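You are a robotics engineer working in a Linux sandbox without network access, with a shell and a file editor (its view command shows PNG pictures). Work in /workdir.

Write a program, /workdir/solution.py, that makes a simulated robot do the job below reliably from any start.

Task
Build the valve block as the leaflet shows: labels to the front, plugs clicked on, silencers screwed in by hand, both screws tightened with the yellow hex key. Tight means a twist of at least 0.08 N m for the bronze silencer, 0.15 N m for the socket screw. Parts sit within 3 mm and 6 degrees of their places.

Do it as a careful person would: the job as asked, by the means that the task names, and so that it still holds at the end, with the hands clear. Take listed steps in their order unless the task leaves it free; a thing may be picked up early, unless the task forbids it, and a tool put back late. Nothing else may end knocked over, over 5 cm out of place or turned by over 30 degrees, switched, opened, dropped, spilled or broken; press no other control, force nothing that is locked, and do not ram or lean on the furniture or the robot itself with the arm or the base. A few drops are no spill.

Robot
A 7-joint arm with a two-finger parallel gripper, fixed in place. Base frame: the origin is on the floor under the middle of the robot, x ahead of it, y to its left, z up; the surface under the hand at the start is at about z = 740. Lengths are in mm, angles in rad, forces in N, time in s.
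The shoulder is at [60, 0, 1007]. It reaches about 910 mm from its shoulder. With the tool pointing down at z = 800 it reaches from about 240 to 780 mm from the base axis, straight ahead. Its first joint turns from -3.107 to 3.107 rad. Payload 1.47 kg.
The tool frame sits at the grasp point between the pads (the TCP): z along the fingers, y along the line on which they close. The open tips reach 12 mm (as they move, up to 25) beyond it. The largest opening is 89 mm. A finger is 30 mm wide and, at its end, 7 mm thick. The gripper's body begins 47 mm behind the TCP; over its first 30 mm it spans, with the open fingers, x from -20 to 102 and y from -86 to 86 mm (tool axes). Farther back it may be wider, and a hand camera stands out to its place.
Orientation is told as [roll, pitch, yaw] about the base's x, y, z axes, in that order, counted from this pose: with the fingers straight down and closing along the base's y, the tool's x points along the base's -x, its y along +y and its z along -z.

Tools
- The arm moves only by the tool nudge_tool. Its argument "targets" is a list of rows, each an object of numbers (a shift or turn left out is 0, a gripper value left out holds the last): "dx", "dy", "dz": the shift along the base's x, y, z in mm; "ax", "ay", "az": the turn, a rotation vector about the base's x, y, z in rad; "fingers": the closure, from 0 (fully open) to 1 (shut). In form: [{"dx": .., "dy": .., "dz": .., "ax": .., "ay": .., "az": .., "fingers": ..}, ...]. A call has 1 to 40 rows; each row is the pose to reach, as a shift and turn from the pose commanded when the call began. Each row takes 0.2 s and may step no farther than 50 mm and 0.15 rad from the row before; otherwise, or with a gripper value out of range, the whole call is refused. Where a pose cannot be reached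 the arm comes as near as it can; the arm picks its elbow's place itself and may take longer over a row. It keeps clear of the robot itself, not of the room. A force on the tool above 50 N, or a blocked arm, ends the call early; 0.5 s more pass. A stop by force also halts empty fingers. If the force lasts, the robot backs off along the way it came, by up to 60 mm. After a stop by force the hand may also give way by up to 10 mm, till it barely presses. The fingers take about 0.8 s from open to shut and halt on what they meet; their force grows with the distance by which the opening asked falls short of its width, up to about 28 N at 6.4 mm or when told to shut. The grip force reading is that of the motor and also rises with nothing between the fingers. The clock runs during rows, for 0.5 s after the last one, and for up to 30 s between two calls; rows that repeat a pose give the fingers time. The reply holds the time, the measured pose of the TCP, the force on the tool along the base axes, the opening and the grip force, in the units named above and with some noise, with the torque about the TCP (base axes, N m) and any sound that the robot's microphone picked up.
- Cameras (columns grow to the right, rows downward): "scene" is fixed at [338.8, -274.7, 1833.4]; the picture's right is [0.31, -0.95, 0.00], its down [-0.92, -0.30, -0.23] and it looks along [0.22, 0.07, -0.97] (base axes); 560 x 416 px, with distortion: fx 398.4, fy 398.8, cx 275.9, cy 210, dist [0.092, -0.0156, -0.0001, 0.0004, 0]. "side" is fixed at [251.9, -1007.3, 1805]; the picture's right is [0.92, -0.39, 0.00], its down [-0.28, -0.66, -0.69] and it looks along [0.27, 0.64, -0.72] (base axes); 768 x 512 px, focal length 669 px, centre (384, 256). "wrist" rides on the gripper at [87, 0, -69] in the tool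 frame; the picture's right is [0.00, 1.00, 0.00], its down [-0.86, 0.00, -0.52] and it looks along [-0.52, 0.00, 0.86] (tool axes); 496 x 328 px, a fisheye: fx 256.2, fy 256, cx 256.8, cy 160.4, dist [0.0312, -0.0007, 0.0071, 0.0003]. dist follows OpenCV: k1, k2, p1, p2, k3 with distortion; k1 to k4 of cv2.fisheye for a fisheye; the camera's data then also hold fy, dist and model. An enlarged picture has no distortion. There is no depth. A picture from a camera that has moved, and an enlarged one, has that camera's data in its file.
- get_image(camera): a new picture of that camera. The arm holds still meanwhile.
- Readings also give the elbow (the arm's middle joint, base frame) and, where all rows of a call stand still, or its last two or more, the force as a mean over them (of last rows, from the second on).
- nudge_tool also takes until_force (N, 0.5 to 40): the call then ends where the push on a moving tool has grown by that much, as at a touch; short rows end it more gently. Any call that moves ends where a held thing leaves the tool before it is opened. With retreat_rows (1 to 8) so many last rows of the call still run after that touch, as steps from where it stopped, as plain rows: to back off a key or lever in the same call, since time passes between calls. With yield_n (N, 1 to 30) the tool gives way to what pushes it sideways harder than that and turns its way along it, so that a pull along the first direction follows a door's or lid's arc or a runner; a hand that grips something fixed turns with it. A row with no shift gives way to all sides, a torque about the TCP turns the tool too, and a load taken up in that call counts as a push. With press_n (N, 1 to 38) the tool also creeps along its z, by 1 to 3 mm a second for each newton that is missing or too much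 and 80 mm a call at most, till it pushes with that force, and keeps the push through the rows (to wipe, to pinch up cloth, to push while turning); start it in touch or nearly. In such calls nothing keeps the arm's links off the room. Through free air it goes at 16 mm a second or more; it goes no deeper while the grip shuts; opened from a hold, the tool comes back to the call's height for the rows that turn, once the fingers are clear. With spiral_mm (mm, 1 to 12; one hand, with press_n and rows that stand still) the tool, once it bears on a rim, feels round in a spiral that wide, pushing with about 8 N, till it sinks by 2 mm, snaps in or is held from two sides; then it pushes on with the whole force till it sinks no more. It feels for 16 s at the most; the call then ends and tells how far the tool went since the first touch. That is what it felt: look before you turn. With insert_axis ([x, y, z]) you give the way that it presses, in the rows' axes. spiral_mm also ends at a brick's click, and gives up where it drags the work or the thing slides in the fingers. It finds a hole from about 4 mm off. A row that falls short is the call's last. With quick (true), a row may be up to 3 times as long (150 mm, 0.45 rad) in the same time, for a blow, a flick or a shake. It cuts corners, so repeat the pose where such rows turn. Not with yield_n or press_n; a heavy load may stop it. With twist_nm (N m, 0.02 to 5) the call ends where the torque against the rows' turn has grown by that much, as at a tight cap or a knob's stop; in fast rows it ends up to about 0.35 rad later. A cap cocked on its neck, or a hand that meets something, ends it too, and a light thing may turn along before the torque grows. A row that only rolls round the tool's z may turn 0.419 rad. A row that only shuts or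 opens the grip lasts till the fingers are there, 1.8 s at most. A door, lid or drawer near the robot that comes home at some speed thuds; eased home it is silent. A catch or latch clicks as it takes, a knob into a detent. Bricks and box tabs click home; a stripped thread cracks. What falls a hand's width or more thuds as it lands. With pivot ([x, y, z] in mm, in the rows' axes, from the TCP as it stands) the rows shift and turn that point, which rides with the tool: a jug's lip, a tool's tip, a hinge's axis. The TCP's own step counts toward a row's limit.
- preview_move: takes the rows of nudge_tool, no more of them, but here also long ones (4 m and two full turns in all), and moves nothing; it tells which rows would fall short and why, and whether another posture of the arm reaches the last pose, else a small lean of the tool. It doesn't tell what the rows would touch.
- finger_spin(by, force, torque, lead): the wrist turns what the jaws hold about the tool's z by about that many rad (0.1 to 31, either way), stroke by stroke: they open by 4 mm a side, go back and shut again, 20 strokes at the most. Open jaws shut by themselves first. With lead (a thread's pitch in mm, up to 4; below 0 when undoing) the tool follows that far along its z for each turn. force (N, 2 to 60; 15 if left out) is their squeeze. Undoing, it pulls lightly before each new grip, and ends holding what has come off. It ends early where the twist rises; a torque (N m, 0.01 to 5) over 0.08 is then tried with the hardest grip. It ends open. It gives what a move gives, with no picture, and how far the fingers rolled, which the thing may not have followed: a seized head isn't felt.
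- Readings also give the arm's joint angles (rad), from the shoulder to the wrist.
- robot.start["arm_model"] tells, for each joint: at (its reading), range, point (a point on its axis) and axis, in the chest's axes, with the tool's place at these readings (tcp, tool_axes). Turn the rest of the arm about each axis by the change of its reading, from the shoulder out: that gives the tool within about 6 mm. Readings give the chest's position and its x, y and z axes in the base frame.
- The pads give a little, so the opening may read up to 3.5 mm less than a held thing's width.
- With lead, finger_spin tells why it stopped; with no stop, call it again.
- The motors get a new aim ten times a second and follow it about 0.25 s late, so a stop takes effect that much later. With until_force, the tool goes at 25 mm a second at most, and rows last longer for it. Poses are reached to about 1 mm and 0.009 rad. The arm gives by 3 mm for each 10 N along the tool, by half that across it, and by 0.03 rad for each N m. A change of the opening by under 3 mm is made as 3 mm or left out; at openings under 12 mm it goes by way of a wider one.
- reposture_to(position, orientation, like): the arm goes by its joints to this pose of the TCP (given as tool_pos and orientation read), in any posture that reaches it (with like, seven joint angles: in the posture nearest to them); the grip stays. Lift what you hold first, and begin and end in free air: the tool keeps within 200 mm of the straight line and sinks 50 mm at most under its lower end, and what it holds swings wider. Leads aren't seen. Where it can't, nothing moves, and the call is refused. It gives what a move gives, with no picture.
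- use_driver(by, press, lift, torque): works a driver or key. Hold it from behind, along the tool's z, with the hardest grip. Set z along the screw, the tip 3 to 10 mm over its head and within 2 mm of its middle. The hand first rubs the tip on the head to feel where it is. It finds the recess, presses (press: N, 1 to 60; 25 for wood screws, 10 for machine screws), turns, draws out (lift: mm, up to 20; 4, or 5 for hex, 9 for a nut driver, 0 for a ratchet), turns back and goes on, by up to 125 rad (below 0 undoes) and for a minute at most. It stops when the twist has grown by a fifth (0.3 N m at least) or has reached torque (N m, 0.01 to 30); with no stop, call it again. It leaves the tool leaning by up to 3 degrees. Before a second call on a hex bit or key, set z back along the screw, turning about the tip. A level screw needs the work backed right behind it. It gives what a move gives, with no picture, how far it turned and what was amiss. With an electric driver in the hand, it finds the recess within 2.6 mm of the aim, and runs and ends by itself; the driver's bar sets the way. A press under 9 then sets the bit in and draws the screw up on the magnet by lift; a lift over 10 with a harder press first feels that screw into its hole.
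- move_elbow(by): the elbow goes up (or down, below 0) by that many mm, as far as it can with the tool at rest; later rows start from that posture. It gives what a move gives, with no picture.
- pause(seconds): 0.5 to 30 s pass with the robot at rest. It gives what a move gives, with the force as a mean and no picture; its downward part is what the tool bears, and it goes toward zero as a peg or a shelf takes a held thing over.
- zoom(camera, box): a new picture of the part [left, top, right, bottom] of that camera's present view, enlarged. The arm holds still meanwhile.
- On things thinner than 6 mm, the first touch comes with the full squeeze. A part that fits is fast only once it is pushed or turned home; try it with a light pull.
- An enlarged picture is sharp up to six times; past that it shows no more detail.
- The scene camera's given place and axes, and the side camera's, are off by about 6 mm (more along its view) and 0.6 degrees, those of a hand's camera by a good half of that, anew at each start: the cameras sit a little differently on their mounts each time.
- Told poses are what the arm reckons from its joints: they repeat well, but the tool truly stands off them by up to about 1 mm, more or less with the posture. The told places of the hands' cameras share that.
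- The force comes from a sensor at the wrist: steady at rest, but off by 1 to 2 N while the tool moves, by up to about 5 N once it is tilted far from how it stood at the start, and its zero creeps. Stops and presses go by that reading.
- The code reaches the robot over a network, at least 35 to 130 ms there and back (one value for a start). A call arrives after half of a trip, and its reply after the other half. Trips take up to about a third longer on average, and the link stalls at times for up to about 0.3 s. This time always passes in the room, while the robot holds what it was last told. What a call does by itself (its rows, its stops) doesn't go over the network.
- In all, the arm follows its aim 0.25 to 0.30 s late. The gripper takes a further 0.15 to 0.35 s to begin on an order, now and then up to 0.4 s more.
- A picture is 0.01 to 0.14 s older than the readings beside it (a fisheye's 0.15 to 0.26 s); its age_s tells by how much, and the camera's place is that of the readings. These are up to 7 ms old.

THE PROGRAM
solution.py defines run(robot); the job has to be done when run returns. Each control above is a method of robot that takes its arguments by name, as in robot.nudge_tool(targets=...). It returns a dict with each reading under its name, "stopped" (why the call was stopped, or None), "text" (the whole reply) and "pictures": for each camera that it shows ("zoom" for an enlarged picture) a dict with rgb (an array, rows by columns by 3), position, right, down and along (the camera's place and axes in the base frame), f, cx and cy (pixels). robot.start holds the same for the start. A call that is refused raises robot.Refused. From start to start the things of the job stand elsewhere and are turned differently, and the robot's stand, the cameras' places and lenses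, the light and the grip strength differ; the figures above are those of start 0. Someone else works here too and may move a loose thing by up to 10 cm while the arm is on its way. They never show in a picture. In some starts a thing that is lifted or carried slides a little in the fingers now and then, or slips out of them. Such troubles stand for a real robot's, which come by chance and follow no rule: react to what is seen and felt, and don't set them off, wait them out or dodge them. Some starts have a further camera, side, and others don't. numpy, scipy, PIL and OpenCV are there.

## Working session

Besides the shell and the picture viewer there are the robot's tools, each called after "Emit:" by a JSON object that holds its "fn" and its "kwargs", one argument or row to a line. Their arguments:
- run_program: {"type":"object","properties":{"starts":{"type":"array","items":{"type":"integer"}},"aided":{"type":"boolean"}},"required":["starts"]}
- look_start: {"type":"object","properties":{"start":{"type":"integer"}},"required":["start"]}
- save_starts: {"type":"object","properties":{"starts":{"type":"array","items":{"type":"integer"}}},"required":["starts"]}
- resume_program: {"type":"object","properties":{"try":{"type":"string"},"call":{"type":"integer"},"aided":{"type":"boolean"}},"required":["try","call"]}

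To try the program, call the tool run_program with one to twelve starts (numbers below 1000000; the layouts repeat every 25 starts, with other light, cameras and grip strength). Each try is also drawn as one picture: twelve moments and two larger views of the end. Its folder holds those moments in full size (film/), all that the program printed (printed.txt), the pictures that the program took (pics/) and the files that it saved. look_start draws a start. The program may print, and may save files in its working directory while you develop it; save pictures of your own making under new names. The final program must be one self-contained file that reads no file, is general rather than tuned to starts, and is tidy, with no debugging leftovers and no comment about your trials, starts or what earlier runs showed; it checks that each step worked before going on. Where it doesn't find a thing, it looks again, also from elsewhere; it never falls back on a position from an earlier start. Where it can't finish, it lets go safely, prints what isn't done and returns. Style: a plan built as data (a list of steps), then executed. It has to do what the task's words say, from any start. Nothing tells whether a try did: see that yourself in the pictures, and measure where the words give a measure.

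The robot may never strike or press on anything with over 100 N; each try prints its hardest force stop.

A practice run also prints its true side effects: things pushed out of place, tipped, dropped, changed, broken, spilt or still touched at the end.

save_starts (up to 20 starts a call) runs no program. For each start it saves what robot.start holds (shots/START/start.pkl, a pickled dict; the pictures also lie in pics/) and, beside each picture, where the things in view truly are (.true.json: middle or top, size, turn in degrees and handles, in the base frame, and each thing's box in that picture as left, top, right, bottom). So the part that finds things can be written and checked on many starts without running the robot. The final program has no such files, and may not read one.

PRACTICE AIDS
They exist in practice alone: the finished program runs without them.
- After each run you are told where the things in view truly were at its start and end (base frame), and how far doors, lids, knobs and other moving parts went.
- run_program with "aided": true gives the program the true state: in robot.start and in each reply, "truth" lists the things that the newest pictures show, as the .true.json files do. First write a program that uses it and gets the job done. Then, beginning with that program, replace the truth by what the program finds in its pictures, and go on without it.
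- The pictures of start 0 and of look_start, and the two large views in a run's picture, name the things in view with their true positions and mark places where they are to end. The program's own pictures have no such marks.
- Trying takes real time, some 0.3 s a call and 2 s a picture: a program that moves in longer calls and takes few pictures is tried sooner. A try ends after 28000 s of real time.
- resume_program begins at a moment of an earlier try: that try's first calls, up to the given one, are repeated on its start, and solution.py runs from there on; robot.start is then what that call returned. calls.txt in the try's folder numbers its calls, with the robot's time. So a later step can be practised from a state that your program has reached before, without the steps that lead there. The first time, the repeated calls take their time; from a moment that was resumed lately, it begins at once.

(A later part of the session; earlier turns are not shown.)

```bash
cd /workdir && ls -la . src dev && wc -l src/*.py
```

```text
.:
total 72
drwxr-xr-x  9 agent agent  4096 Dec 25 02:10 .
drwxr-xr-x 22 root  root   4096 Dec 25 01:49 ..
drwxr-xr-x  2 agent agent  4096 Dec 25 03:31 dev
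drwxr-xr-x  2 agent agent  4096 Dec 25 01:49 pics
drwxr-xr-x 30 agent agent  4096 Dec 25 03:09 runs
drwxr-xr-x 30 agent agent  4096 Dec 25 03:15 shots
-rw-r--r--  1 agent agent 24761 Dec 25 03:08 solution.py
drwxr-xr-x  2 agent agent  4096 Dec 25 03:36 src
drwxr-xr-x  3 agent agent  4096 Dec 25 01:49 start0
drwxr-xr-x  2 agent agent  4096 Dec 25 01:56 view

dev:
total 208
drwxr-xr-x 2 agent agent 4096 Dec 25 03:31 .
drwxr-xr-x 9 agent agent 4096 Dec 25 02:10 ..
-rw-r--r-- 1 agent agent 4330 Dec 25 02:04 base0.py
-rw-r--r-- 1 agent agent  819 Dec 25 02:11 base1.py
-rw-r--r-- 1 agent agent 2295 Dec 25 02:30 base2.py
-rw-r--r-- 1 agent agent 1805 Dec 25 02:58 base3.py
-rw-r--r-- 1 agent agent 1656 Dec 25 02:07 dims.py
-rw-r--r-- 1 agent agent 2264 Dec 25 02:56 dims2.py
-rw-r--r-- 1 agent agent 1158 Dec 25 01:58 e1.py
-rw-r--r-- 1 agent agent 1565 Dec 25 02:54 e10.py
-rw-r--r-- 1 agent agent  821 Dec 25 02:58 e11.py
-rw-r--r-- 1 agent agent 1879 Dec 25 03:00 e12.py
-rw-r--r-- 1 agent agent  776 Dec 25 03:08 e13.py
-rw-r--r-- 1 agent agent 1106 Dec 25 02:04 e2.py
-rw-r--r-- 1 agent agent 1294 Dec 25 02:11 e3.py
-rw-r--r-- 1 agent agent 3250 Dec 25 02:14 e4.py
-rw-r--r-- 1 agent agent  196 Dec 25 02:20 e5.py
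-rw-r--r-- 1 agent agent 1042 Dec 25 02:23 e6.py
-rw-r--r-- 1 agent agent 1362 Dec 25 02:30 e7.py
-rw-r--r-- 1 agent agent 2273 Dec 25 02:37 e8.py
-rw-r--r-- 1 agent agent  695 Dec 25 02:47 e9.py
-rw-r--r-- 1 agent agent  677 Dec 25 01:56 grid.py
-rw-r--r-- 1 agent agent 2173 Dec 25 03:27 lib.py
-rw-r--r-- 1 agent agent  630 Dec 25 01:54 mont.py
-rw-r--r-- 1 agent agent 2319 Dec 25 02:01 q1.py
-rw-r--r-- 1 agent agent 1531 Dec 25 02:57 q10.py
-rw-r--r-- 1 agent agent  646 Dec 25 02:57 q11.py
-rw-r--r-- 1 agent agent  559 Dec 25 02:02 q2.py
-rw-r--r-- 1 agent agent 2698 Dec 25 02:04 q3.pkl
-rw-r--r-- 1 agent agent 2558 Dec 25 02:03 q3.py
-rw-r--r-- 1 agent agent 1094 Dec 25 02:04 q4.pkl
-rw-r--r-- 1 agent agent 1277 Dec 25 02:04 q4.py
-rw-r--r-- 1 agent agent 1735 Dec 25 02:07 q5.py
-rw-r--r-- 1 agent agent 1051 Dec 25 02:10 q6.py
-rw-r--r-- 1 agent agent  641 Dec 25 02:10 q7.py
-rw-r--r-- 1 agent agent  544 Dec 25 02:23 q8.py
-rw-r--r-- 1 agent agent  381 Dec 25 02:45 q9.py
-rw-r--r-- 1 agent agent  217 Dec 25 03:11 r1.py
-rw-r--r-- 1 agent agent  453 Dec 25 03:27 r10.py
-rw-r--r-- 1 agent agent  590 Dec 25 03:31 r11.py
-rw-r--r-- 1 agent agent  770 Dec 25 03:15 r2.py
-rw-r--r-- 1 agent agent  313 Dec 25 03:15 r3.py
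-rw-r--r-- 1 agent agent  219 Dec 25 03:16 r4.py
-rw-r--r-- 1 agent agent  248 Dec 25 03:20 r5.py
-rw-r--r-- 1 agent agent 1573 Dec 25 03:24 r6.py
-rw-r--r-- 1 agent agent  409 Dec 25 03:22 r7.py
-rw-r--r-- 1 agent agent  657 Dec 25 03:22 r8.py
-rw-r--r-- 1 agent agent  889 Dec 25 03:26 r9.py
-rwxr-xr-x 1 agent agent  297 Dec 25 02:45 show.sh
-rw-r--r-- 1 agent agent  297 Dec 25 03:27 sub.py
-rw-r--r-- 1 agent agent 2064 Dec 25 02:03 vis0.py

src:
total 80
drwxr-xr-x 2 agent agent  4096 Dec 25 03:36 .
drwxr-xr-x 9 agent agent  4096 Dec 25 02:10 ..
-rw-r--r-- 1 agent agent  1682 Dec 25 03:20 a_geom.py
-rw-r--r-- 1 agent agent  8557 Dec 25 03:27 b_shape.py
-rw-r--r-- 1 agent agent  2952 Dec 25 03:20 c_kin.py
-rw-r--r-- 1 agent agent 14403 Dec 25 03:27 d_view.py
-rw-r--r-- 1 agent agent  4476 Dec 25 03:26 e_kinds.py
-rw-r--r-- 1 agent agent  9195 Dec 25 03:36 f_world.py
-rw-r--r-- 1 agent agent  3053 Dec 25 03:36 g_arm.py
-rw-r--r-- 1 agent agent  9179 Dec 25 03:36 h_plan.py
   76 src/a_geom.py
  156 src/b_shape.py
   63 src/c_kin.py
  250 src/d_view.py
   77 src/e_kinds.py
  162 src/f_world.py
   64 src/g_arm.py
  175 src/h_plan.py
 1023 total
```

```bash
cd /workdir && cat src/a_geom.py src/b_shape.py src/c_kin.py
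```

```text
"""Builds the valve block: silencers, valves, blanking block, plugs, clamp bar and screws.

Lengths are in mm, angles in rad. A pose is a 4 x 4 matrix. The job is the list PLAN at the end of the file.
"""
import functools
import itertools
import math
from collections import namedtuple

import cv2
import numpy as np
from scipy.optimize import least_squares
from scipy.spatial.transform import Rotation

# ---------------------------------------------------------------- poses

X, Y, Z = np.eye(3)


def turn(vector):
    return cv2.Rodrigues(np.asarray(vector, float))[0]


def turn_of(matrix):
    return Rotation.from_matrix(matrix[:3, :3]).as_rotvec()


def pose(place=(0, 0, 0), axes=None):
    result = np.eye(4)
    result[:3, 3] = place
    if axes is not None:
        result[:3, :3] = axes
    return result


def invert(frame):
    return pose(-frame[:3, :3].T @ frame[:3, 3], frame[:3, :3].T)


def carry(frame, points):
    return np.asarray(points, float) @ frame[:3, :3].T + frame[:3, 3]


def shifted(frame, by):
    return pose(frame[:3, 3] + by, frame[:3, :3])


def swung(frame, about, vector):
    """The pose turned by a rotation vector about a point."""
    return pose(about, turn(vector)) @ shifted(frame, -np.asarray(about))


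def twist(six):
    return pose(six[:3], turn(six[3:]))


def twist_of(frame):
    return np.r_[frame[:3, 3], turn_of(frame)]


def wrap(angle, period=2 * math.pi):
    return (angle + period / 2) % period - period / 2


def heading(vector):
    return math.atan2(vector[1], vector[0])


def level(angle):
    return np.array([math.cos(angle), math.sin(angle), 0.0])


def norm(vector):
    return float(np.linalg.norm(vector))


# ---------------------------------------------------------------- shapes

CORNERS = np.array(list(itertools.product((0, 1), repeat=3)))
PAINTS = ('mirror', 'grey', 'white', 'black', 'blue', 'navy', 'red', 'orange', 'yellow', 'brass', 'bronze')
Block = namedtuple('Block', 'low high rounding paint')
Rod = namedtuple('Rod', 'at radius foot top rounding paint')


def block(x, y, foot, top, at=(0, 0), rounding=0.0, paint='grey'):
    half = np.array([x, y]) / 2
    return Block(np.r_[at - half, foot], np.r_[at + half, top], rounding, paint)


def rod(radius, foot, top, at=(0, 0), rounding=(0.0, 0.0), paint='grey'):
    return Rod(np.array(at, float), radius, foot, top, rounding, paint)


def spread(length, spacing):
    """Evenly spaced shares of a length, each in the middle of its stretch."""
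    count = max(1, round(length / spacing))
    return (np.arange(count) + 0.5) / count


def ring(radius, spacing):
    """Level unit vectors to evenly spaced points of a circle."""
    angles = 2 * math.pi * spread(max(2 * math.pi * radius, 8 * spacing), spacing)
    return np.c_[np.cos(angles), np.sin(angles), np.zeros_like(angles)]


def corners_of(piece):
    if isinstance(piece, Block):
        return piece.low + CORNERS * (piece.high - piece.low)
    return np.vstack([np.r_[piece.at, z] + piece.radius * ring(2, 1.05) for z in (piece.foot, piece.top)])


class Shape:
    """A rigid thing made of blocks and upright rods.

    Rims (x, y, z, radius) are the mouths of holes: they show in a picture but hide nothing.
    """

    def __init__(self, *pieces, rims=()):
        self.pieces, self.rims = pieces, rims
        self.blocks = [piece for piece in pieces if isinstance(piece, Block)]
        self.rods = [piece for piece in pieces if isinstance(piece, Rod)]
        self.hull = np.vstack([corners_of(piece) for piece in pieces])
        self.middle = (self.hull.min(0) + self.hull.max(0)) / 2
        self.radius = np.linalg.norm(self.hull - self.middle, axis=1).max()

    @functools.lru_cache(maxsize=256)
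    def skin(self, spacing):
        """Points all over the faces, with the normals, as long as the area that each stands for, and the paints."""
        faces = []
        for low, high, _, paint in self.blocks:
            for axis, side in itertools.product(range(3), (0, 1)):
                shares = [[side] if other == axis else spread(high[other] - low[other], spacing) for other in range(3)]
                points = low + np.array(list(itertools.product(*shares))) * (high - low)
                area = np.prod(np.delete(high - low, axis)) / len(points)
                faces.append((points, np.eye(3)[axis] * (2 * side - 1) * area, paint))
        for at, radius, foot, top, _, paint in self.rods:
            out, heights = ring(radius, spacing), foot + (top - foot) * spread(top - foot, spacing)
            area = 2 * math.pi * radius * (top - foot) / len(out) / len(heights)
            faces += [(np.r_[at, z] + radius * out, out * area, paint) for z in heights]
            disc = np.vstack([reach * ring(reach, spacing) for reach in radius * spread(radius, spacing)])
            faces += [(np.r_[at, z] + disc, Z * side * math.pi * radius ** 2 / len(disc), paint)
                      for z, side in ((foot, -1), (top, 1))]
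        return (np.vstack([points for points, _, _ in faces]),
                np.vstack([np.broadcast_to(normals, points.shape) for points, normals, _ in faces]),
                np.concatenate([np.full(len(points), PAINTS.index(paint)) for points, _, paint in faces]))

    @functools.lru_cache(maxsize=256)
    def creases(self, spacing):
        """Along all edges: the middle of the rounding, the edge's way, the two faces' normals, and the rounding."""
        rows = []

        def add(points, *others):
            rows.append(np.hstack([points] + [np.broadcast_to(other, points.shape) for other in others]))

        for low, high, rounding, _ in self.blocks:
            size = high - low - 2 * rounding
            for corner, axis in itertools.product(CORNERS, range(3)):
                if not corner[axis] and size[axis] > spacing:
                    way, first, second = np.roll(np.eye(3), -axis, 0)
                    add(low + rounding + corner * size + np.outer(spread(size[axis], spacing), way * size), way,
                        first * (2 * corner - 1), second * (2 * corner - 1), rounding)
        for at, radius, foot, top, roundings, _ in self.rods:
            out = ring(radius, spacing)
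            for z, side, rounding in zip((foot, top), (-1, 1), roundings):
                add(np.r_[at, z - side * rounding] + out * (radius - rounding), np.cross(Z, out), out, side * Z, rounding)
        for x, y, z, radius in self.rims:
            out, facing = ring(radius, spacing), Z if z > self.hull[:, 2].min() else -Z
            add((x, y, z) + out * radius, np.cross(Z, out), facing, facing, 0)
        return np.split(np.vstack(rows), 5, axis=1)

    def cloud(self):
        """Points on the faces, edges and corners, for keeping clear of the shape."""
        spacing = max(3.0, self.radius / 30)
        return np.vstack([self.hull, self.skin(spacing)[0], self.creases(spacing)[0]])

    def edges(self, eye, spacing):
        """Points on the edges and outlines that the eye can see, with the edges' ways."""
        cores, ways, first, second, rounding = self.creases(spacing)
        rays, between = eye - cores, (first + second) / math.sqrt(2)
        grazed = np.cross(ways, rays)
        grazed *= np.sign((grazed * between).sum(1, keepdims=True)) / np.linalg.norm(grazed, axis=1, keepdims=True)
        facing = np.c_[(rays * first).sum(1), (rays * second).sum(1)] > 0
        outline = facing[:, 0] != facing[:, 1]
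        keep = outline | (facing[:, 0] & (rounding[:, 0] < 1.5))
        points, ways = [(cores + rounding * np.where(outline[:, None], grazed, between))[keep]], [ways[keep]]
        for at, radius, foot, top, roundings, _ in self.rods:
            off = eye[:2] - at
            heights = np.arange(foot + roundings[0] + spacing / 2, top - roundings[1], spacing)
            for side in (-1, 1) if norm(off) > radius else ():
                angle = heading(off) + side * math.acos(radius / norm(off))
                points.append(np.r_[at, 0] + radius * level(angle) + np.outer(heights, Z))
                ways.append(np.outer(np.ones_like(heights), Z))
        points, ways = np.vstack(points), np.vstack(ways)
        keep = ~self.hides(points, eye, -0.15)
        return points[keep], ways[keep]

    def hides(self, points, eye, grown):
        """Which of the points the shape, grown by a margin, hides from the eye."""
        rays = eye - points
        rays[np.abs(rays) < 1e-9] = 1e-9
        hidden = np.zeros(len(points), bool)
        for low, high, rounding, _ in self.blocks:
            more = grown - 0.3 * rounding
            if min(high - low) > -2 * more:
                first, second = (low - more - points) / rays, (high + more - points) / rays
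                enter, leave = np.minimum(first, second).max(1), np.maximum(first, second).min(1)
                hidden |= np.maximum(enter, 0) < np.minimum(leave, 1)
        square = (rays[:, :2] ** 2).sum(1)
        for at, radius, foot, top, roundings, _ in self.rods:
            more, off = grown - 0.3 * max(roundings), points[:, :2] - at
            nearest = -(off * rays[:, :2]).sum(1) / square
            half = np.sqrt(np.maximum(nearest ** 2 - ((off ** 2).sum(1) - (radius + more) ** 2) / square, 0))
            first, second = (foot - more - points[:, 2]) / rays[:, 2], (top + more - points[:, 2]) / rays[:, 2]
            enter = np.maximum(nearest - half, np.minimum(first, second))
            leave = np.minimum(nearest + half, np.maximum(first, second))
            hidden |= np.maximum(enter, 0) < np.minimum(leave, 1)
        return hidden

    def distance(self, points):
        """How far each point is from the shape; 0 inside it."""
        nearest = np.full(len(points), np.inf)
        for low, high, _, _ in self.blocks:
            outside = np.maximum(np.maximum(low - points, points - high), 0)
            nearest = np.minimum(nearest, np.linalg.norm(outside, axis=1))
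        for at, radius, foot, top, _, _ in self.rods:
            across = np.maximum(np.linalg.norm(points[:, :2] - at, axis=1) - radius, 0)
            along = np.maximum(np.maximum(foot - points[:, 2], points[:, 2] - top), 0)
            nearest = np.minimum(nearest, np.hypot(across, along))
        return nearest


# ---------------------------------------------------------------- the arm's geometry

BENCH = 740.0
SHOULDER = np.array([60.0, 0.0, 1007.0])
UPPER_ARM, FOREARM = (293.0, 52.5), (342.5, -77.5)      # along each link and across it
WRIST_ACROSS, WRIST_ALONG = 76.0, 246.8                 # from the wrist joint to the TCP
STRETCH = 643.0                                         # farthest the wrist joint is sent from the shoulder
ROLL_LIMIT = 2.9                                        # of the last joint, with room to spare
HAND_DOWN = np.diag([-1.0, 1.0, -1.0])


def joints_for(tool, stretch=STRETCH, roll_limit=ROLL_LIMIT):
    """The elbow-up joint angles that put the tool at this pose, or None."""
    upper, fore = math.hypot(*UPPER_ARM), math.hypot(*FOREARM)
    along = tool[:3, 2]
    root = tool[:3, 3] - WRIST_ALONG * along - SHOULDER
    forearm = np.array([root[0], root[1], 0.0])
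    for _ in range(25):
        out = forearm - (forearm @ along) * along
        out /= norm(out) + 1e-9
        wrist = root - WRIST_ACROSS * out
        span = min(max(norm(wrist), 100.0), upper + fore - 1e-3)
        swing = heading(wrist)
        pitch = math.atan2(math.hypot(wrist[0], wrist[1]), wrist[2])
        lift = pitch - math.acos((upper ** 2 + span ** 2 - fore ** 2) / (2 * upper * span))
        drop = pitch + math.acos((fore ** 2 + span ** 2 - upper ** 2) / (2 * fore * span))
        lift, drop = lift - math.atan2(*UPPER_ARM[::-1]), drop - math.atan2(*FOREARM[::-1])
        before = forearm
        forearm = np.array([math.sin(drop) * math.cos(swing), math.sin(drop) * math.sin(swing), math.cos(drop)])
        if norm(forearm - before) < 1e-3:
            break
    else:
        return None
    bend = math.acos(np.clip(forearm @ along, -1, 1))
    if not 200 < norm(wrist) <= stretch or bend < 0.3:
        return None
    hinge, elbow = np.cross(out, along), np.array([-math.sin(swing), math.cos(swing), 0.0])
    forearm_roll = math.atan2(np.cross(elbow, hinge) @ forearm, elbow @ hinge)
    roll = math.atan2(np.cross(out, tool[:3, 0]) @ along, out @ tool[:3, 0])
    if abs(roll) > roll_limit or abs(forearm_roll) > 1.9:
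        return None
    return np.array([swing, lift, 0.0, drop - lift, forearm_roll, bend, roll])


def tool_at(joints):
    """The tool's pose at these joint angles."""
    frame = pose(SHOULDER)
    links = [(Z, (0, 0, 0)), (Y, (0, 0, 0)), (Z, (UPPER_ARM[1], 0, UPPER_ARM[0])),
             (Y, (FOREARM[1], 0, FOREARM[0])), (Z, (0, 0, 0)), (Y, (-WRIST_ACROSS, 0, WRIST_ALONG)), (Z, (0, 0, 0))]
    for (axis, reach), angle in zip(links, joints):
        frame = frame @ pose(axes=turn(axis * angle)) @ pose(reach)
    return frame @ pose(axes=turn(Z * math.pi))


def hand_down(place, yaw):
    return pose(place, turn(Z * yaw) @ HAND_DOWN)


def tip_depth(opening):
    """How far the finger tips reach beyond the TCP at this opening."""
    return math.sqrt(55 ** 2 - (opening / 2 - 9) ** 2) - 30
```

```bash
cd /workdir && cat src/d_view.py src/e_kinds.py
```

```text
# ---------------------------------------------------------------- pictures

# Each paint's hue and the half width round it (degrees), and its least and most saturation, with the bench as grey.
HUES = {'blue': (222, 22, 0.45, 2), 'navy': (226, 26, 0.14, 0.75), 'red': (0, 13, 0.38, 2), 'orange': (25, 13, 0.33, 2),
        'yellow': (53, 17, 0.3, 2), 'brass': (47, 21, 0.3, 2), 'bronze': (33, 20, 0.24, 2)}
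EDGE_BIAS = 0.12
Placed = namedtuple('Placed', 'shape pose')
Proof = namedtuple('Proof', 'area shown paint edges merit')


def ramp(values, middle, width):
    return np.clip((values - middle) / width + 0.5, 0, 1)


def coarse(spacing):
    """The nearest of a few standard spacings, so that sampled shapes can be reused."""
    return 2 ** (round(3 * math.log2(spacing)) / 3)


@functools.lru_cache(maxsize=None)
def fingers(opening):
    """The fingers and their links at an opening in whole millimetres, in the tool frame."""
    tip = tip_depth(opening)
    return Shape(*(block(width, outer - inner, tip - back, tip - front, (0, side * (opening + inner + outer) / 2))
                   for width, inner, outer, front, back in ((30, 0.6, 7, 0, 18), (30, 0.6, 14, 17, 45),
                                                            (34, 2, 26, 36, 60), (34, 2, 55, 48, 90))
                   for side in (-1, 1)))


class Eye:
    """The hand's camera: its pose in the tool frame, its lens and its colour cast."""

    def __init__(self, picture, tool):
        self.lens = picture
        self.mount = invert(tool) @ pose(picture['position'], np.c_[picture['right'], picture['down'], picture['along']])
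        self.mount[:3, :3] = turn(turn_of(self.mount))
        self.cast = np.ones(3, np.float32)

    def box(self, seen, radius):
        """The part of the fisheye picture that holds a ball, whose middle is given in the camera's frame."""
        lens, off = self.lens, math.atan2(norm(seen[:2]), seen[2])
        middle = np.array([lens['cx'], lens['cy']]) + lens['f'] * off * level(heading(seen))[:2]
        size = np.array(lens['rgb'].shape[1::-1])
        half = np.clip(lens['f'] * math.atan2(radius, norm(seen)), 35, size.min() / 2)
        middle = np.clip(middle, half, size - half)
        return [int(round(side)) for side in (*(middle - half), *(middle + half))]


class View:
    """An undistorted picture from the hand's camera, with the pose and opening that the hand had."""

    def __init__(self, picture, tool, opening, eye):
        self.rgb = picture['rgb']
        self.focal, self.centre = picture['f'], np.array([picture['cx'], picture['cy']])
        self.size = np.array(self.rgb.shape[1::-1])
        self.tool, self.eye, self.fingers = tool, eye, Placed(fingers(round(opening)), tool)
        self.smooth = cv2.GaussianBlur(np.sqrt(self.rgb.astype(np.float32) + 8) * 16, (0, 0), 0.7)
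        self.grain = float(np.median(np.linalg.norm(np.diff(self.smooth, axis=1), axis=2)))

    @property
    def camera(self):
        return self.tool @ self.eye.mount

    def pixels(self, points):
        seen = carry(invert(self.camera), points)
        return seen[..., :2] / np.maximum(seen[..., 2:], 1.0) * self.focal + self.centre

    def holds(self, pixels, border=4):
        return ((pixels > border) & (pixels < self.size - 1 - border)).all(-1)

    def point_at(self, pixel, height):
        """Where the ray of this pixel meets the level plane at this height."""
        ray = self.camera[:3, :3] @ np.r_[(np.asarray(pixel) - self.centre) / self.focal, 1]
        return self.camera[:3, 3] + ray * (height - self.camera[2, 3]) / min(ray[2], -1e-3)

    def scale(self, point):
        """Millimetres per pixel at this point."""
        return max(carry(invert(self.camera), point)[2], 30.0) / self.focal

    def covered(self, placed, grown):
        """The mask of the pixels that these placed shapes cover, grown by some pixels."""
        mask = np.zeros(self.size[::-1], np.uint8)
        for thing in placed:
            for piece in thing.shape.pieces:
                corners = np.clip(self.pixels(carry(thing.pose, corners_of(piece))), -20000, 20000)
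                cv2.fillConvexPoly(mask, cv2.convexHull(np.round(corners).astype(np.int32)), 1)
        return cv2.dilate(mask, np.ones((2 * grown + 1,) * 2, np.uint8)) > 0

    def hidden(self, points, screens):
        """Which of the points lie behind or within these placed shapes."""
        hidden, eye = np.zeros(len(points), bool), self.camera[:3, 3]
        middle = points.mean(0) if len(points) else eye
        ray, width = eye - middle, np.linalg.norm(points - middle, axis=1).max(initial=0)
        for screen in screens:
            off = carry(screen.pose, screen.shape.middle) - middle
            if norm(off - ray * np.clip(off @ ray / (ray @ ray + 1e-9), 0, 1)) < screen.shape.radius + width:
                inward = invert(screen.pose)
                hidden |= screen.shape.hides(carry(inward, points), carry(inward, eye), 0.3)
        return hidden

    def paints(self):
        """For each paint and pixel: 1 where it is that paint, -1 where it is not, 0 where the picture cannot tell."""
        def hsv(blur):
            colours = cv2.GaussianBlur(self.rgb.astype(np.float32), (0, 0), blur) / self.eye.cast
            return cv2.split(cv2.cvtColor(colours / 255, cv2.COLOR_RGB2HSV))

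        def hued(name, hue, saturation, value):
            middle, half, least, most = HUES[name]
            return (ramp(-np.abs(wrap(hue - middle, 360)), -half, 6) * ramp(saturation, least, 0.12)
                    * ramp(-saturation, -most, 0.08) * ramp(value * saturation, 0.05, 0.03))

        hue, saturation, value = sharp = hsv(0.8)
        maps = {name: hued(name, *sharp) for name in HUES}
        maps['bronze'] = hued('bronze', *hsv(1.5 / self.scale(self.point_at(self.size / 2, BENCH + 40))))
        blind = self.covered([self.fingers], 3)
        bright = value / np.median(value[~blind & (saturation <= max(0.2, np.median(saturation)))])
        maps['black'] = ramp(-bright, -0.62, 0.4) * ramp(-saturation * bright, -0.2, 0.08)
        maps['grey'] = ramp(-saturation, -0.28, 0.1)
        maps['mirror'] = np.ones_like(value)
        warm = ramp(saturation * np.cos(np.radians(hue - 45)), 0.06, 0.03)
        maps['white'] = 0.45 + (warm - 0.45) * maps['grey'] * ramp(bright, 0.5, 0.1)     # colours may be print on it
        stack = np.array([2 * maps[name] - 1 for name in PAINTS], np.float32) * ~blind
        stack[:, [0, -1], :] = stack[:, :, [0, -1]] = 0
        return stack

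    def painted(self, frames, points, normals, paints):
        """For a shape's skin at each of some poses: how its points' paints agree, the solid angles that they fill,
        and a score. A paint that the bare bench shows too earns nothing."""
        frames = invert(self.camera) @ np.asarray(frames)
        axes = frames[:, :3, :3].transpose(0, 2, 1)
        seen = points @ axes + frames[:, None, :3, 3]
        pixels = seen[..., :2] / np.maximum(seen[..., 2:], 1.0) * self.focal + self.centre
        columns, rows = np.moveaxis(np.clip(np.round(pixels), 0, self.size - 1).astype(int), -1, 0)
        filled = np.maximum(-(seen * (normals @ axes)).sum(-1), 0) / np.square(seen).sum(-1) ** 1.5
        marks = self.paints[paints, rows, columns]
        return marks, filled, (np.minimum(marks, paints > PAINTS.index('grey')) * filled).sum(1)

    def faces(self, shape, frame, screens):
        """The part of a shape's skin that faces the camera and that nothing hides."""
        eye = carry(invert(frame), self.camera[:3, 3])
        points, normals, paints = shape.skin(coarse(max(shape.radius / 14, 2 * self.scale(carry(frame, shape.middle)))))
        keep = ((eye - points) * normals).sum(1) > 0
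        lifted = points[keep] + 0.02 * normals[keep] / np.linalg.norm(normals[keep], axis=1, keepdims=True)
        keep[keep] = ~shape.hides(lifted, eye, 0) & ~self.hidden(carry(frame, lifted), screens)
        return points[keep], normals[keep], paints[keep]

    def edges(self, shape, frame, screens):
        """Points on the edges of a shape that should show, the edges' directions, and the points' spacing."""
        spacing = coarse(max(3 * self.scale(carry(frame, shape.middle)), shape.radius / 120))
        points, ways = shape.edges(carry(invert(frame), self.camera[:3, 3]), spacing)
        points, ways = carry(frame, points), ways @ frame[:3, :3].T
        keep = self.holds(self.pixels(points))
        keep[keep] = ~self.hidden(points[keep], [*screens, self.fingers])
        return points[keep], ways[keep], spacing

    def edges_near(self, points, ways, reach):
        """For points on a model's edges: the picture's edge near each, the direction across it, and its strength."""
        pixels = self.pixels(points)
        along = self.pixels(points + 0.1 * ways) - pixels
        along /= np.linalg.norm(along, axis=1, keepdims=True) + 1e-12
        across = np.c_[-along[:, 1], along[:, 0]]
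        steps = np.arange(-math.ceil(reach) - 1, math.ceil(reach) + 1.01, 0.5)
        profile = 0
        for side in (-1.5, 0, 1.5):
            grid = (pixels[:, None] + across[:, None] * steps[:, None] + along[:, None] * side).astype(np.float32)
            profile = profile + cv2.remap(self.smooth, grid[..., 0], grid[..., 1], cv2.INTER_LINEAR,
                                          borderMode=cv2.BORDER_REPLICATE) / 3
        slope, steps = np.linalg.norm(profile[:, 2:] - profile[:, :-2], axis=2), steps[1:-1]
        peak = (slope[:, 1:-1] > slope[:, :-2]) & (slope[:, 1:-1] >= slope[:, 2:])
        merit = np.where(peak, np.sqrt(slope[:, 1:-1]) * np.exp(-0.5 * (steps[1:-1] / (0.8 * reach)) ** 2), 0)
        rows, best = np.arange(len(points)), merit.argmax(1) + 1
        before, top, after = slope[rows, best - 1], slope[rows, best], slope[rows, best + 1]
        offset = steps[best] + 0.25 * (before - after) / np.minimum(before - 2 * top + after, -1e-6)
        strength = np.where(merit.max(1) > 0, np.clip((top - 1.5 * self.grain - 0.5) / 6, 0, 1), 0)
        return np.where(strength > 0, offset, 0), across, strength


def slide(shape, frame, views, screens, step):
    """Slides and turns a shape on its level till its paints lie best on those in the views. Gives pose and score."""
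    faces = [(view, view.faces(shape, frame, screens)) for view in views]
    finest = min(view.scale(carry(frame, shape.middle)) for view in views)
    for _ in range(80):
        middle = carry(frame, shape.middle)
        tries = np.repeat([swung(frame, middle, Z * side * step / shape.radius) for side in (0, -1, 1)], 9, axis=0)
        tries[:, :2, 3] += step * np.array(list(itertools.product((0, -1, 1), repeat=2)) * 3)
        scores = sum(view.painted(tries, *skin)[2] for view, skin in faces)
        frame = tries[scores.argmax()]
        if not scores.argmax():
            step /= 2
            if step < max(finest / 2, 0.2):
                break
    return frame, scores.max()


def fit(shape, start, views, slack, basis=None, reach=3.0, screens=()):
    """Lays a shape's edges on those in the views, from a pose that is up to `reach` mm off.

    `slack` is how far the pose may shift and turn in the axes of `basis` (level axes at its middle if left out).
    """
    basis = pose(carry(start, shape.middle)) if basis is None else basis
    change, firmness, frame = np.zeros(6), np.diag(1 / np.square(slack)), start
    for share in (1, 1, 0.7, 0.5, 0.3, 0.15, 0, 0):
        normal, right = firmness.copy(), firmness @ -change
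        for view in views:
            points, ways, _ = view.edges(shape, frame, screens)
            if len(points) < 8:
                continue
            middle, scale = points.mean(0), view.scale(points.mean(0))
            pixels_reach = max(reach * share / scale, 0.6 / scale, 2.0)
            offset, across, strength = view.edges_near(points, ways, pixels_reach)
            seen = carry(invert(view.camera), points)
            slant = -(across * seen[:, :2]).sum(1, keepdims=True) / seen[:, 2:]
            pull = np.c_[across, slant] * view.focal / seen[:, 2:] @ view.camera[:3, :3].T
            rows = np.c_[pull @ basis[:3, :3], np.cross(carry(invert(basis), points) - change[:3], pull @ basis[:3, :3])]
            weight = strength / (1 + (offset / (0.35 * pixels_reach)) ** 2) * min(1, 150 / len(points)) / 0.5 ** 2
            # Light and blur bias all edges of one picture alike: allow for a small false shift, zoom and turn.
            size = math.sqrt(((points - middle) ** 2).sum(1).mean())
            bias = max(EDGE_BIAS, 0.3 * scale) * np.c_[pull, np.cross(points - middle, pull) / size,
                                                       pull @ (middle - view.camera[:3, 3]) / size]
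            rows, shared = np.c_[rows, offset], bias.T * weight
            sums = rows.T @ (rows * weight[:, None])
            sums -= (shared @ rows).T @ np.linalg.solve(shared @ bias + np.eye(7), shared @ rows)
            normal, right = normal + sums[:6, :6], right + sums[:6, 6]
        change += np.linalg.solve(normal, right)
        frame = basis @ twist(change) @ invert(basis) @ start
    return frame


def judge(shape, frame, views, screens=()):
    """How well the views bear out a shape at a pose.

    Gives the area in view, the share of the shape that is within the pictures, the shares of its paint and of its
    edges that agree with them, and a merit by which rival poses can be ranked.
    """
    area = whole = agreed = earned = length = borne = 1e-6
    for view in views:
        (marks,), (filled,), (score,) = view.painted([frame], *view.faces(shape, frame, screens))
        square = norm(carry(frame, shape.middle) - view.camera[:3, 3]) ** 2
        area, whole = area + square * filled @ (marks != 0), whole + square * filled.sum()
        agreed, earned = agreed + square * filled @ marks, earned + square * score
        points, ways, spacing = view.edges(shape, frame, screens)
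        if len(points):
            scale = view.scale(points.mean(0))
            offset, _, strength = view.edges_near(points, ways, max(0.6 / scale, 2.0))
            borne += spacing * np.minimum(2 * strength, 1) @ (np.abs(offset) < max(1.0, 0.35 / scale))
            length += spacing * len(points)
    return Proof(area, area / whole, 0.5 + 0.5 * agreed / area, borne / (length + 1), earned / 10 + 2 * borne - length)


# ---------------------------------------------------------------- the things of the job

QUARTER, HALF = math.pi / 2, math.pi


class Kind:
    """A kind of thing. Its origin is the middle of the face that it is mounted by, and its z points up from there.

    `folds` is how often it looks the same in a turn about z (0 for a round thing), and `rests` are the turns that
    take it from upright to each way in which it can lie on a level surface.
    """

    def __init__(self, name, count, folds, shape, rests=(Z * 0,), feet=0.0):
        self.name, self.count, self.folds, self.shape, self.feet = name, count, folds, shape, feet
        self.rests = [turn(rest) for rest in rests]
        self.paint, self.heart = shape.pieces[0].paint, corners_of(shape.pieces[0]).mean(0)

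    def standing(self, axes, spot, floor):
        """The pose with these axes that rests on a floor with its heart over a spot."""
        place = spot - axes @ self.heart
        return pose((*place[:2], floor + self.feet - (self.shape.hull @ axes[2]).min()), axes)

    def headings(self, axes, count=12):
        """These axes turned about the vertical in steps, leaving out those that look the same."""
        steps = count if abs(axes[2, 2]) < 0.999 else count // self.folds if self.folds else 1
        return [turn(Z * 2 * math.pi * step / count) @ axes for step in range(steps)]

    def like(self, frame, model):
        """Of the poses that look the same as this one, the nearest to a model."""
        angle = heading((invert(frame) @ model)[:, 0])
        return frame @ pose(axes=turn(Z * (angle - wrap(angle, 2 * math.pi / self.folds) if self.folds else angle)))

    def gap(self, frame, other):
        """The farthest that any point lies from its like at the other pose."""
        return np.linalg.norm(carry(self.like(frame, other), self.shape.hull) - carry(other, self.shape.hull), axis=1).max()


def label(foot, top):
    return block(18, 0.1, foot, top, (0, -25.9))


STATIONS = (-48, -16, 16, 48)
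PORTS, POSTS = ((-102, 18), (102, 18)), ((-78, -12), (78, -12))
SLOTS = (-63.75, -21.25, 21.25, 63.75)
PIN_HOLES = ((0, -14, 0, 4.6), (0, 14, 0, 3.1))
ON_SIDES = (Z * 0, Y * QUARTER, Y * -QUARTER, X * QUARTER, X * -QUARTER)

LEAFLET = Kind('leaflet', 1, 1, Shape(block(420, 1, 0, 303, paint='white')), [X * -0.523])
MANIFOLD = Kind('manifold', 1, 1, Shape(
    block(280, 104, -30.1, -30, paint='navy'), block(240, 69.5, -30, -0.05, paint='mirror'), block(240, 69.5, -0.05, 0),
    *(rod(radius, 0, 7, (x, y), paint='brass') for x in STATIONS for y, radius in ((-14, 4), (14, 2.5))),
    *(rod(8.8, 0, 37.6, post) for post in POSTS),
    rims=[(*port, 0, 5.75) for port in PORTS] + [(*post, 37.6, 4.25) for post in POSTS]
    + [(x, y, -26, 3.4) for x in (-130, 130) for y in (-42, 42)]), feet=5.9)
TRAY = Kind('parts holder', 1, 2, Shape(block(170, 50, -25, 0, paint='white')), feet=1)
STAND = Kind('key holder', 1, 4, Shape(block(63.8, 63.8, -48, 0, paint='white'), rims=[(0, 0, 0, 4.6)]), feet=4)
BAR = Kind('clamp bar', 1, 2, Shape(
    block(184, 26, 0, 14, paint='yellow'), rims=[(x, 0, *mouth) for x in (-78, 78) for mouth in ((14, 4.5), (0, 10))]),
    [Z * 0, X * QUARTER, X * HALF])
KEY = Kind('hex key', 1, 2, Shape(block(76, 15.9, 88.4, 106, rounding=3.9, paint='yellow'), rod(3.3, 0, 88.4, paint='black')),
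           [X * (QUARTER - 0.05)])
VALVE = Kind('valve', 3, 1, Shape(
    block(21.66, 27.6, 0, 34, (0, -12), 0.5, 'blue'), block(21.66, 24, 0, 34, (0, 13.8), 0.5, 'black'),
    block(9.6, 7.6, 34, 40.5, (0, 14), paint='brass'), label(14, 30), rims=PIN_HOLES), [*ON_SIDES, X * (HALF - 0.17)])
BLANK = Kind('blanking block', 1, 1, Shape(block(21.66, 51.6, 0, 34, rounding=0.5, paint='red'), label(14, 30), rims=PIN_HOLES),
             [*ON_SIDES, X * HALF])
PLUG = Kind('plug', 3, 2, Shape(
    block(17.8, 19.9, 0, 24, rounding=1.6, paint='orange'), rod(3, 24, 26, rounding=(0, 0.8)),
    block(10.6, 8.6, -0.05, 0.05, paint='orange')), [Z * 0, Y * QUARTER, X * QUARTER, Y * (HALF - 0.3), X * (HALF - 0.27)])
SILENCER = Kind('silencer', 2, 0, Shape(
    rod(8.9, 6, 32, paint='bronze'), rod(9.9, 0, 6, paint='brass'), rod(5, -7, 0, paint='brass')),
    [Z * 0, X * (QUARTER + 0.04), X * HALF])
SCREW = Kind('screw', 2, 0, Shape(rod(6.45, 0, 8, rounding=(0.5, 0.5), paint='black'), rod(3.9, -17, 0, paint='black')),
             [X * (QUARTER - 0.15), X * HALF])
KINDS = (LEAFLET, MANIFOLD, TRAY, STAND, BAR, KEY, VALVE, BLANK, PLUG, SILENCER, SCREW)
```

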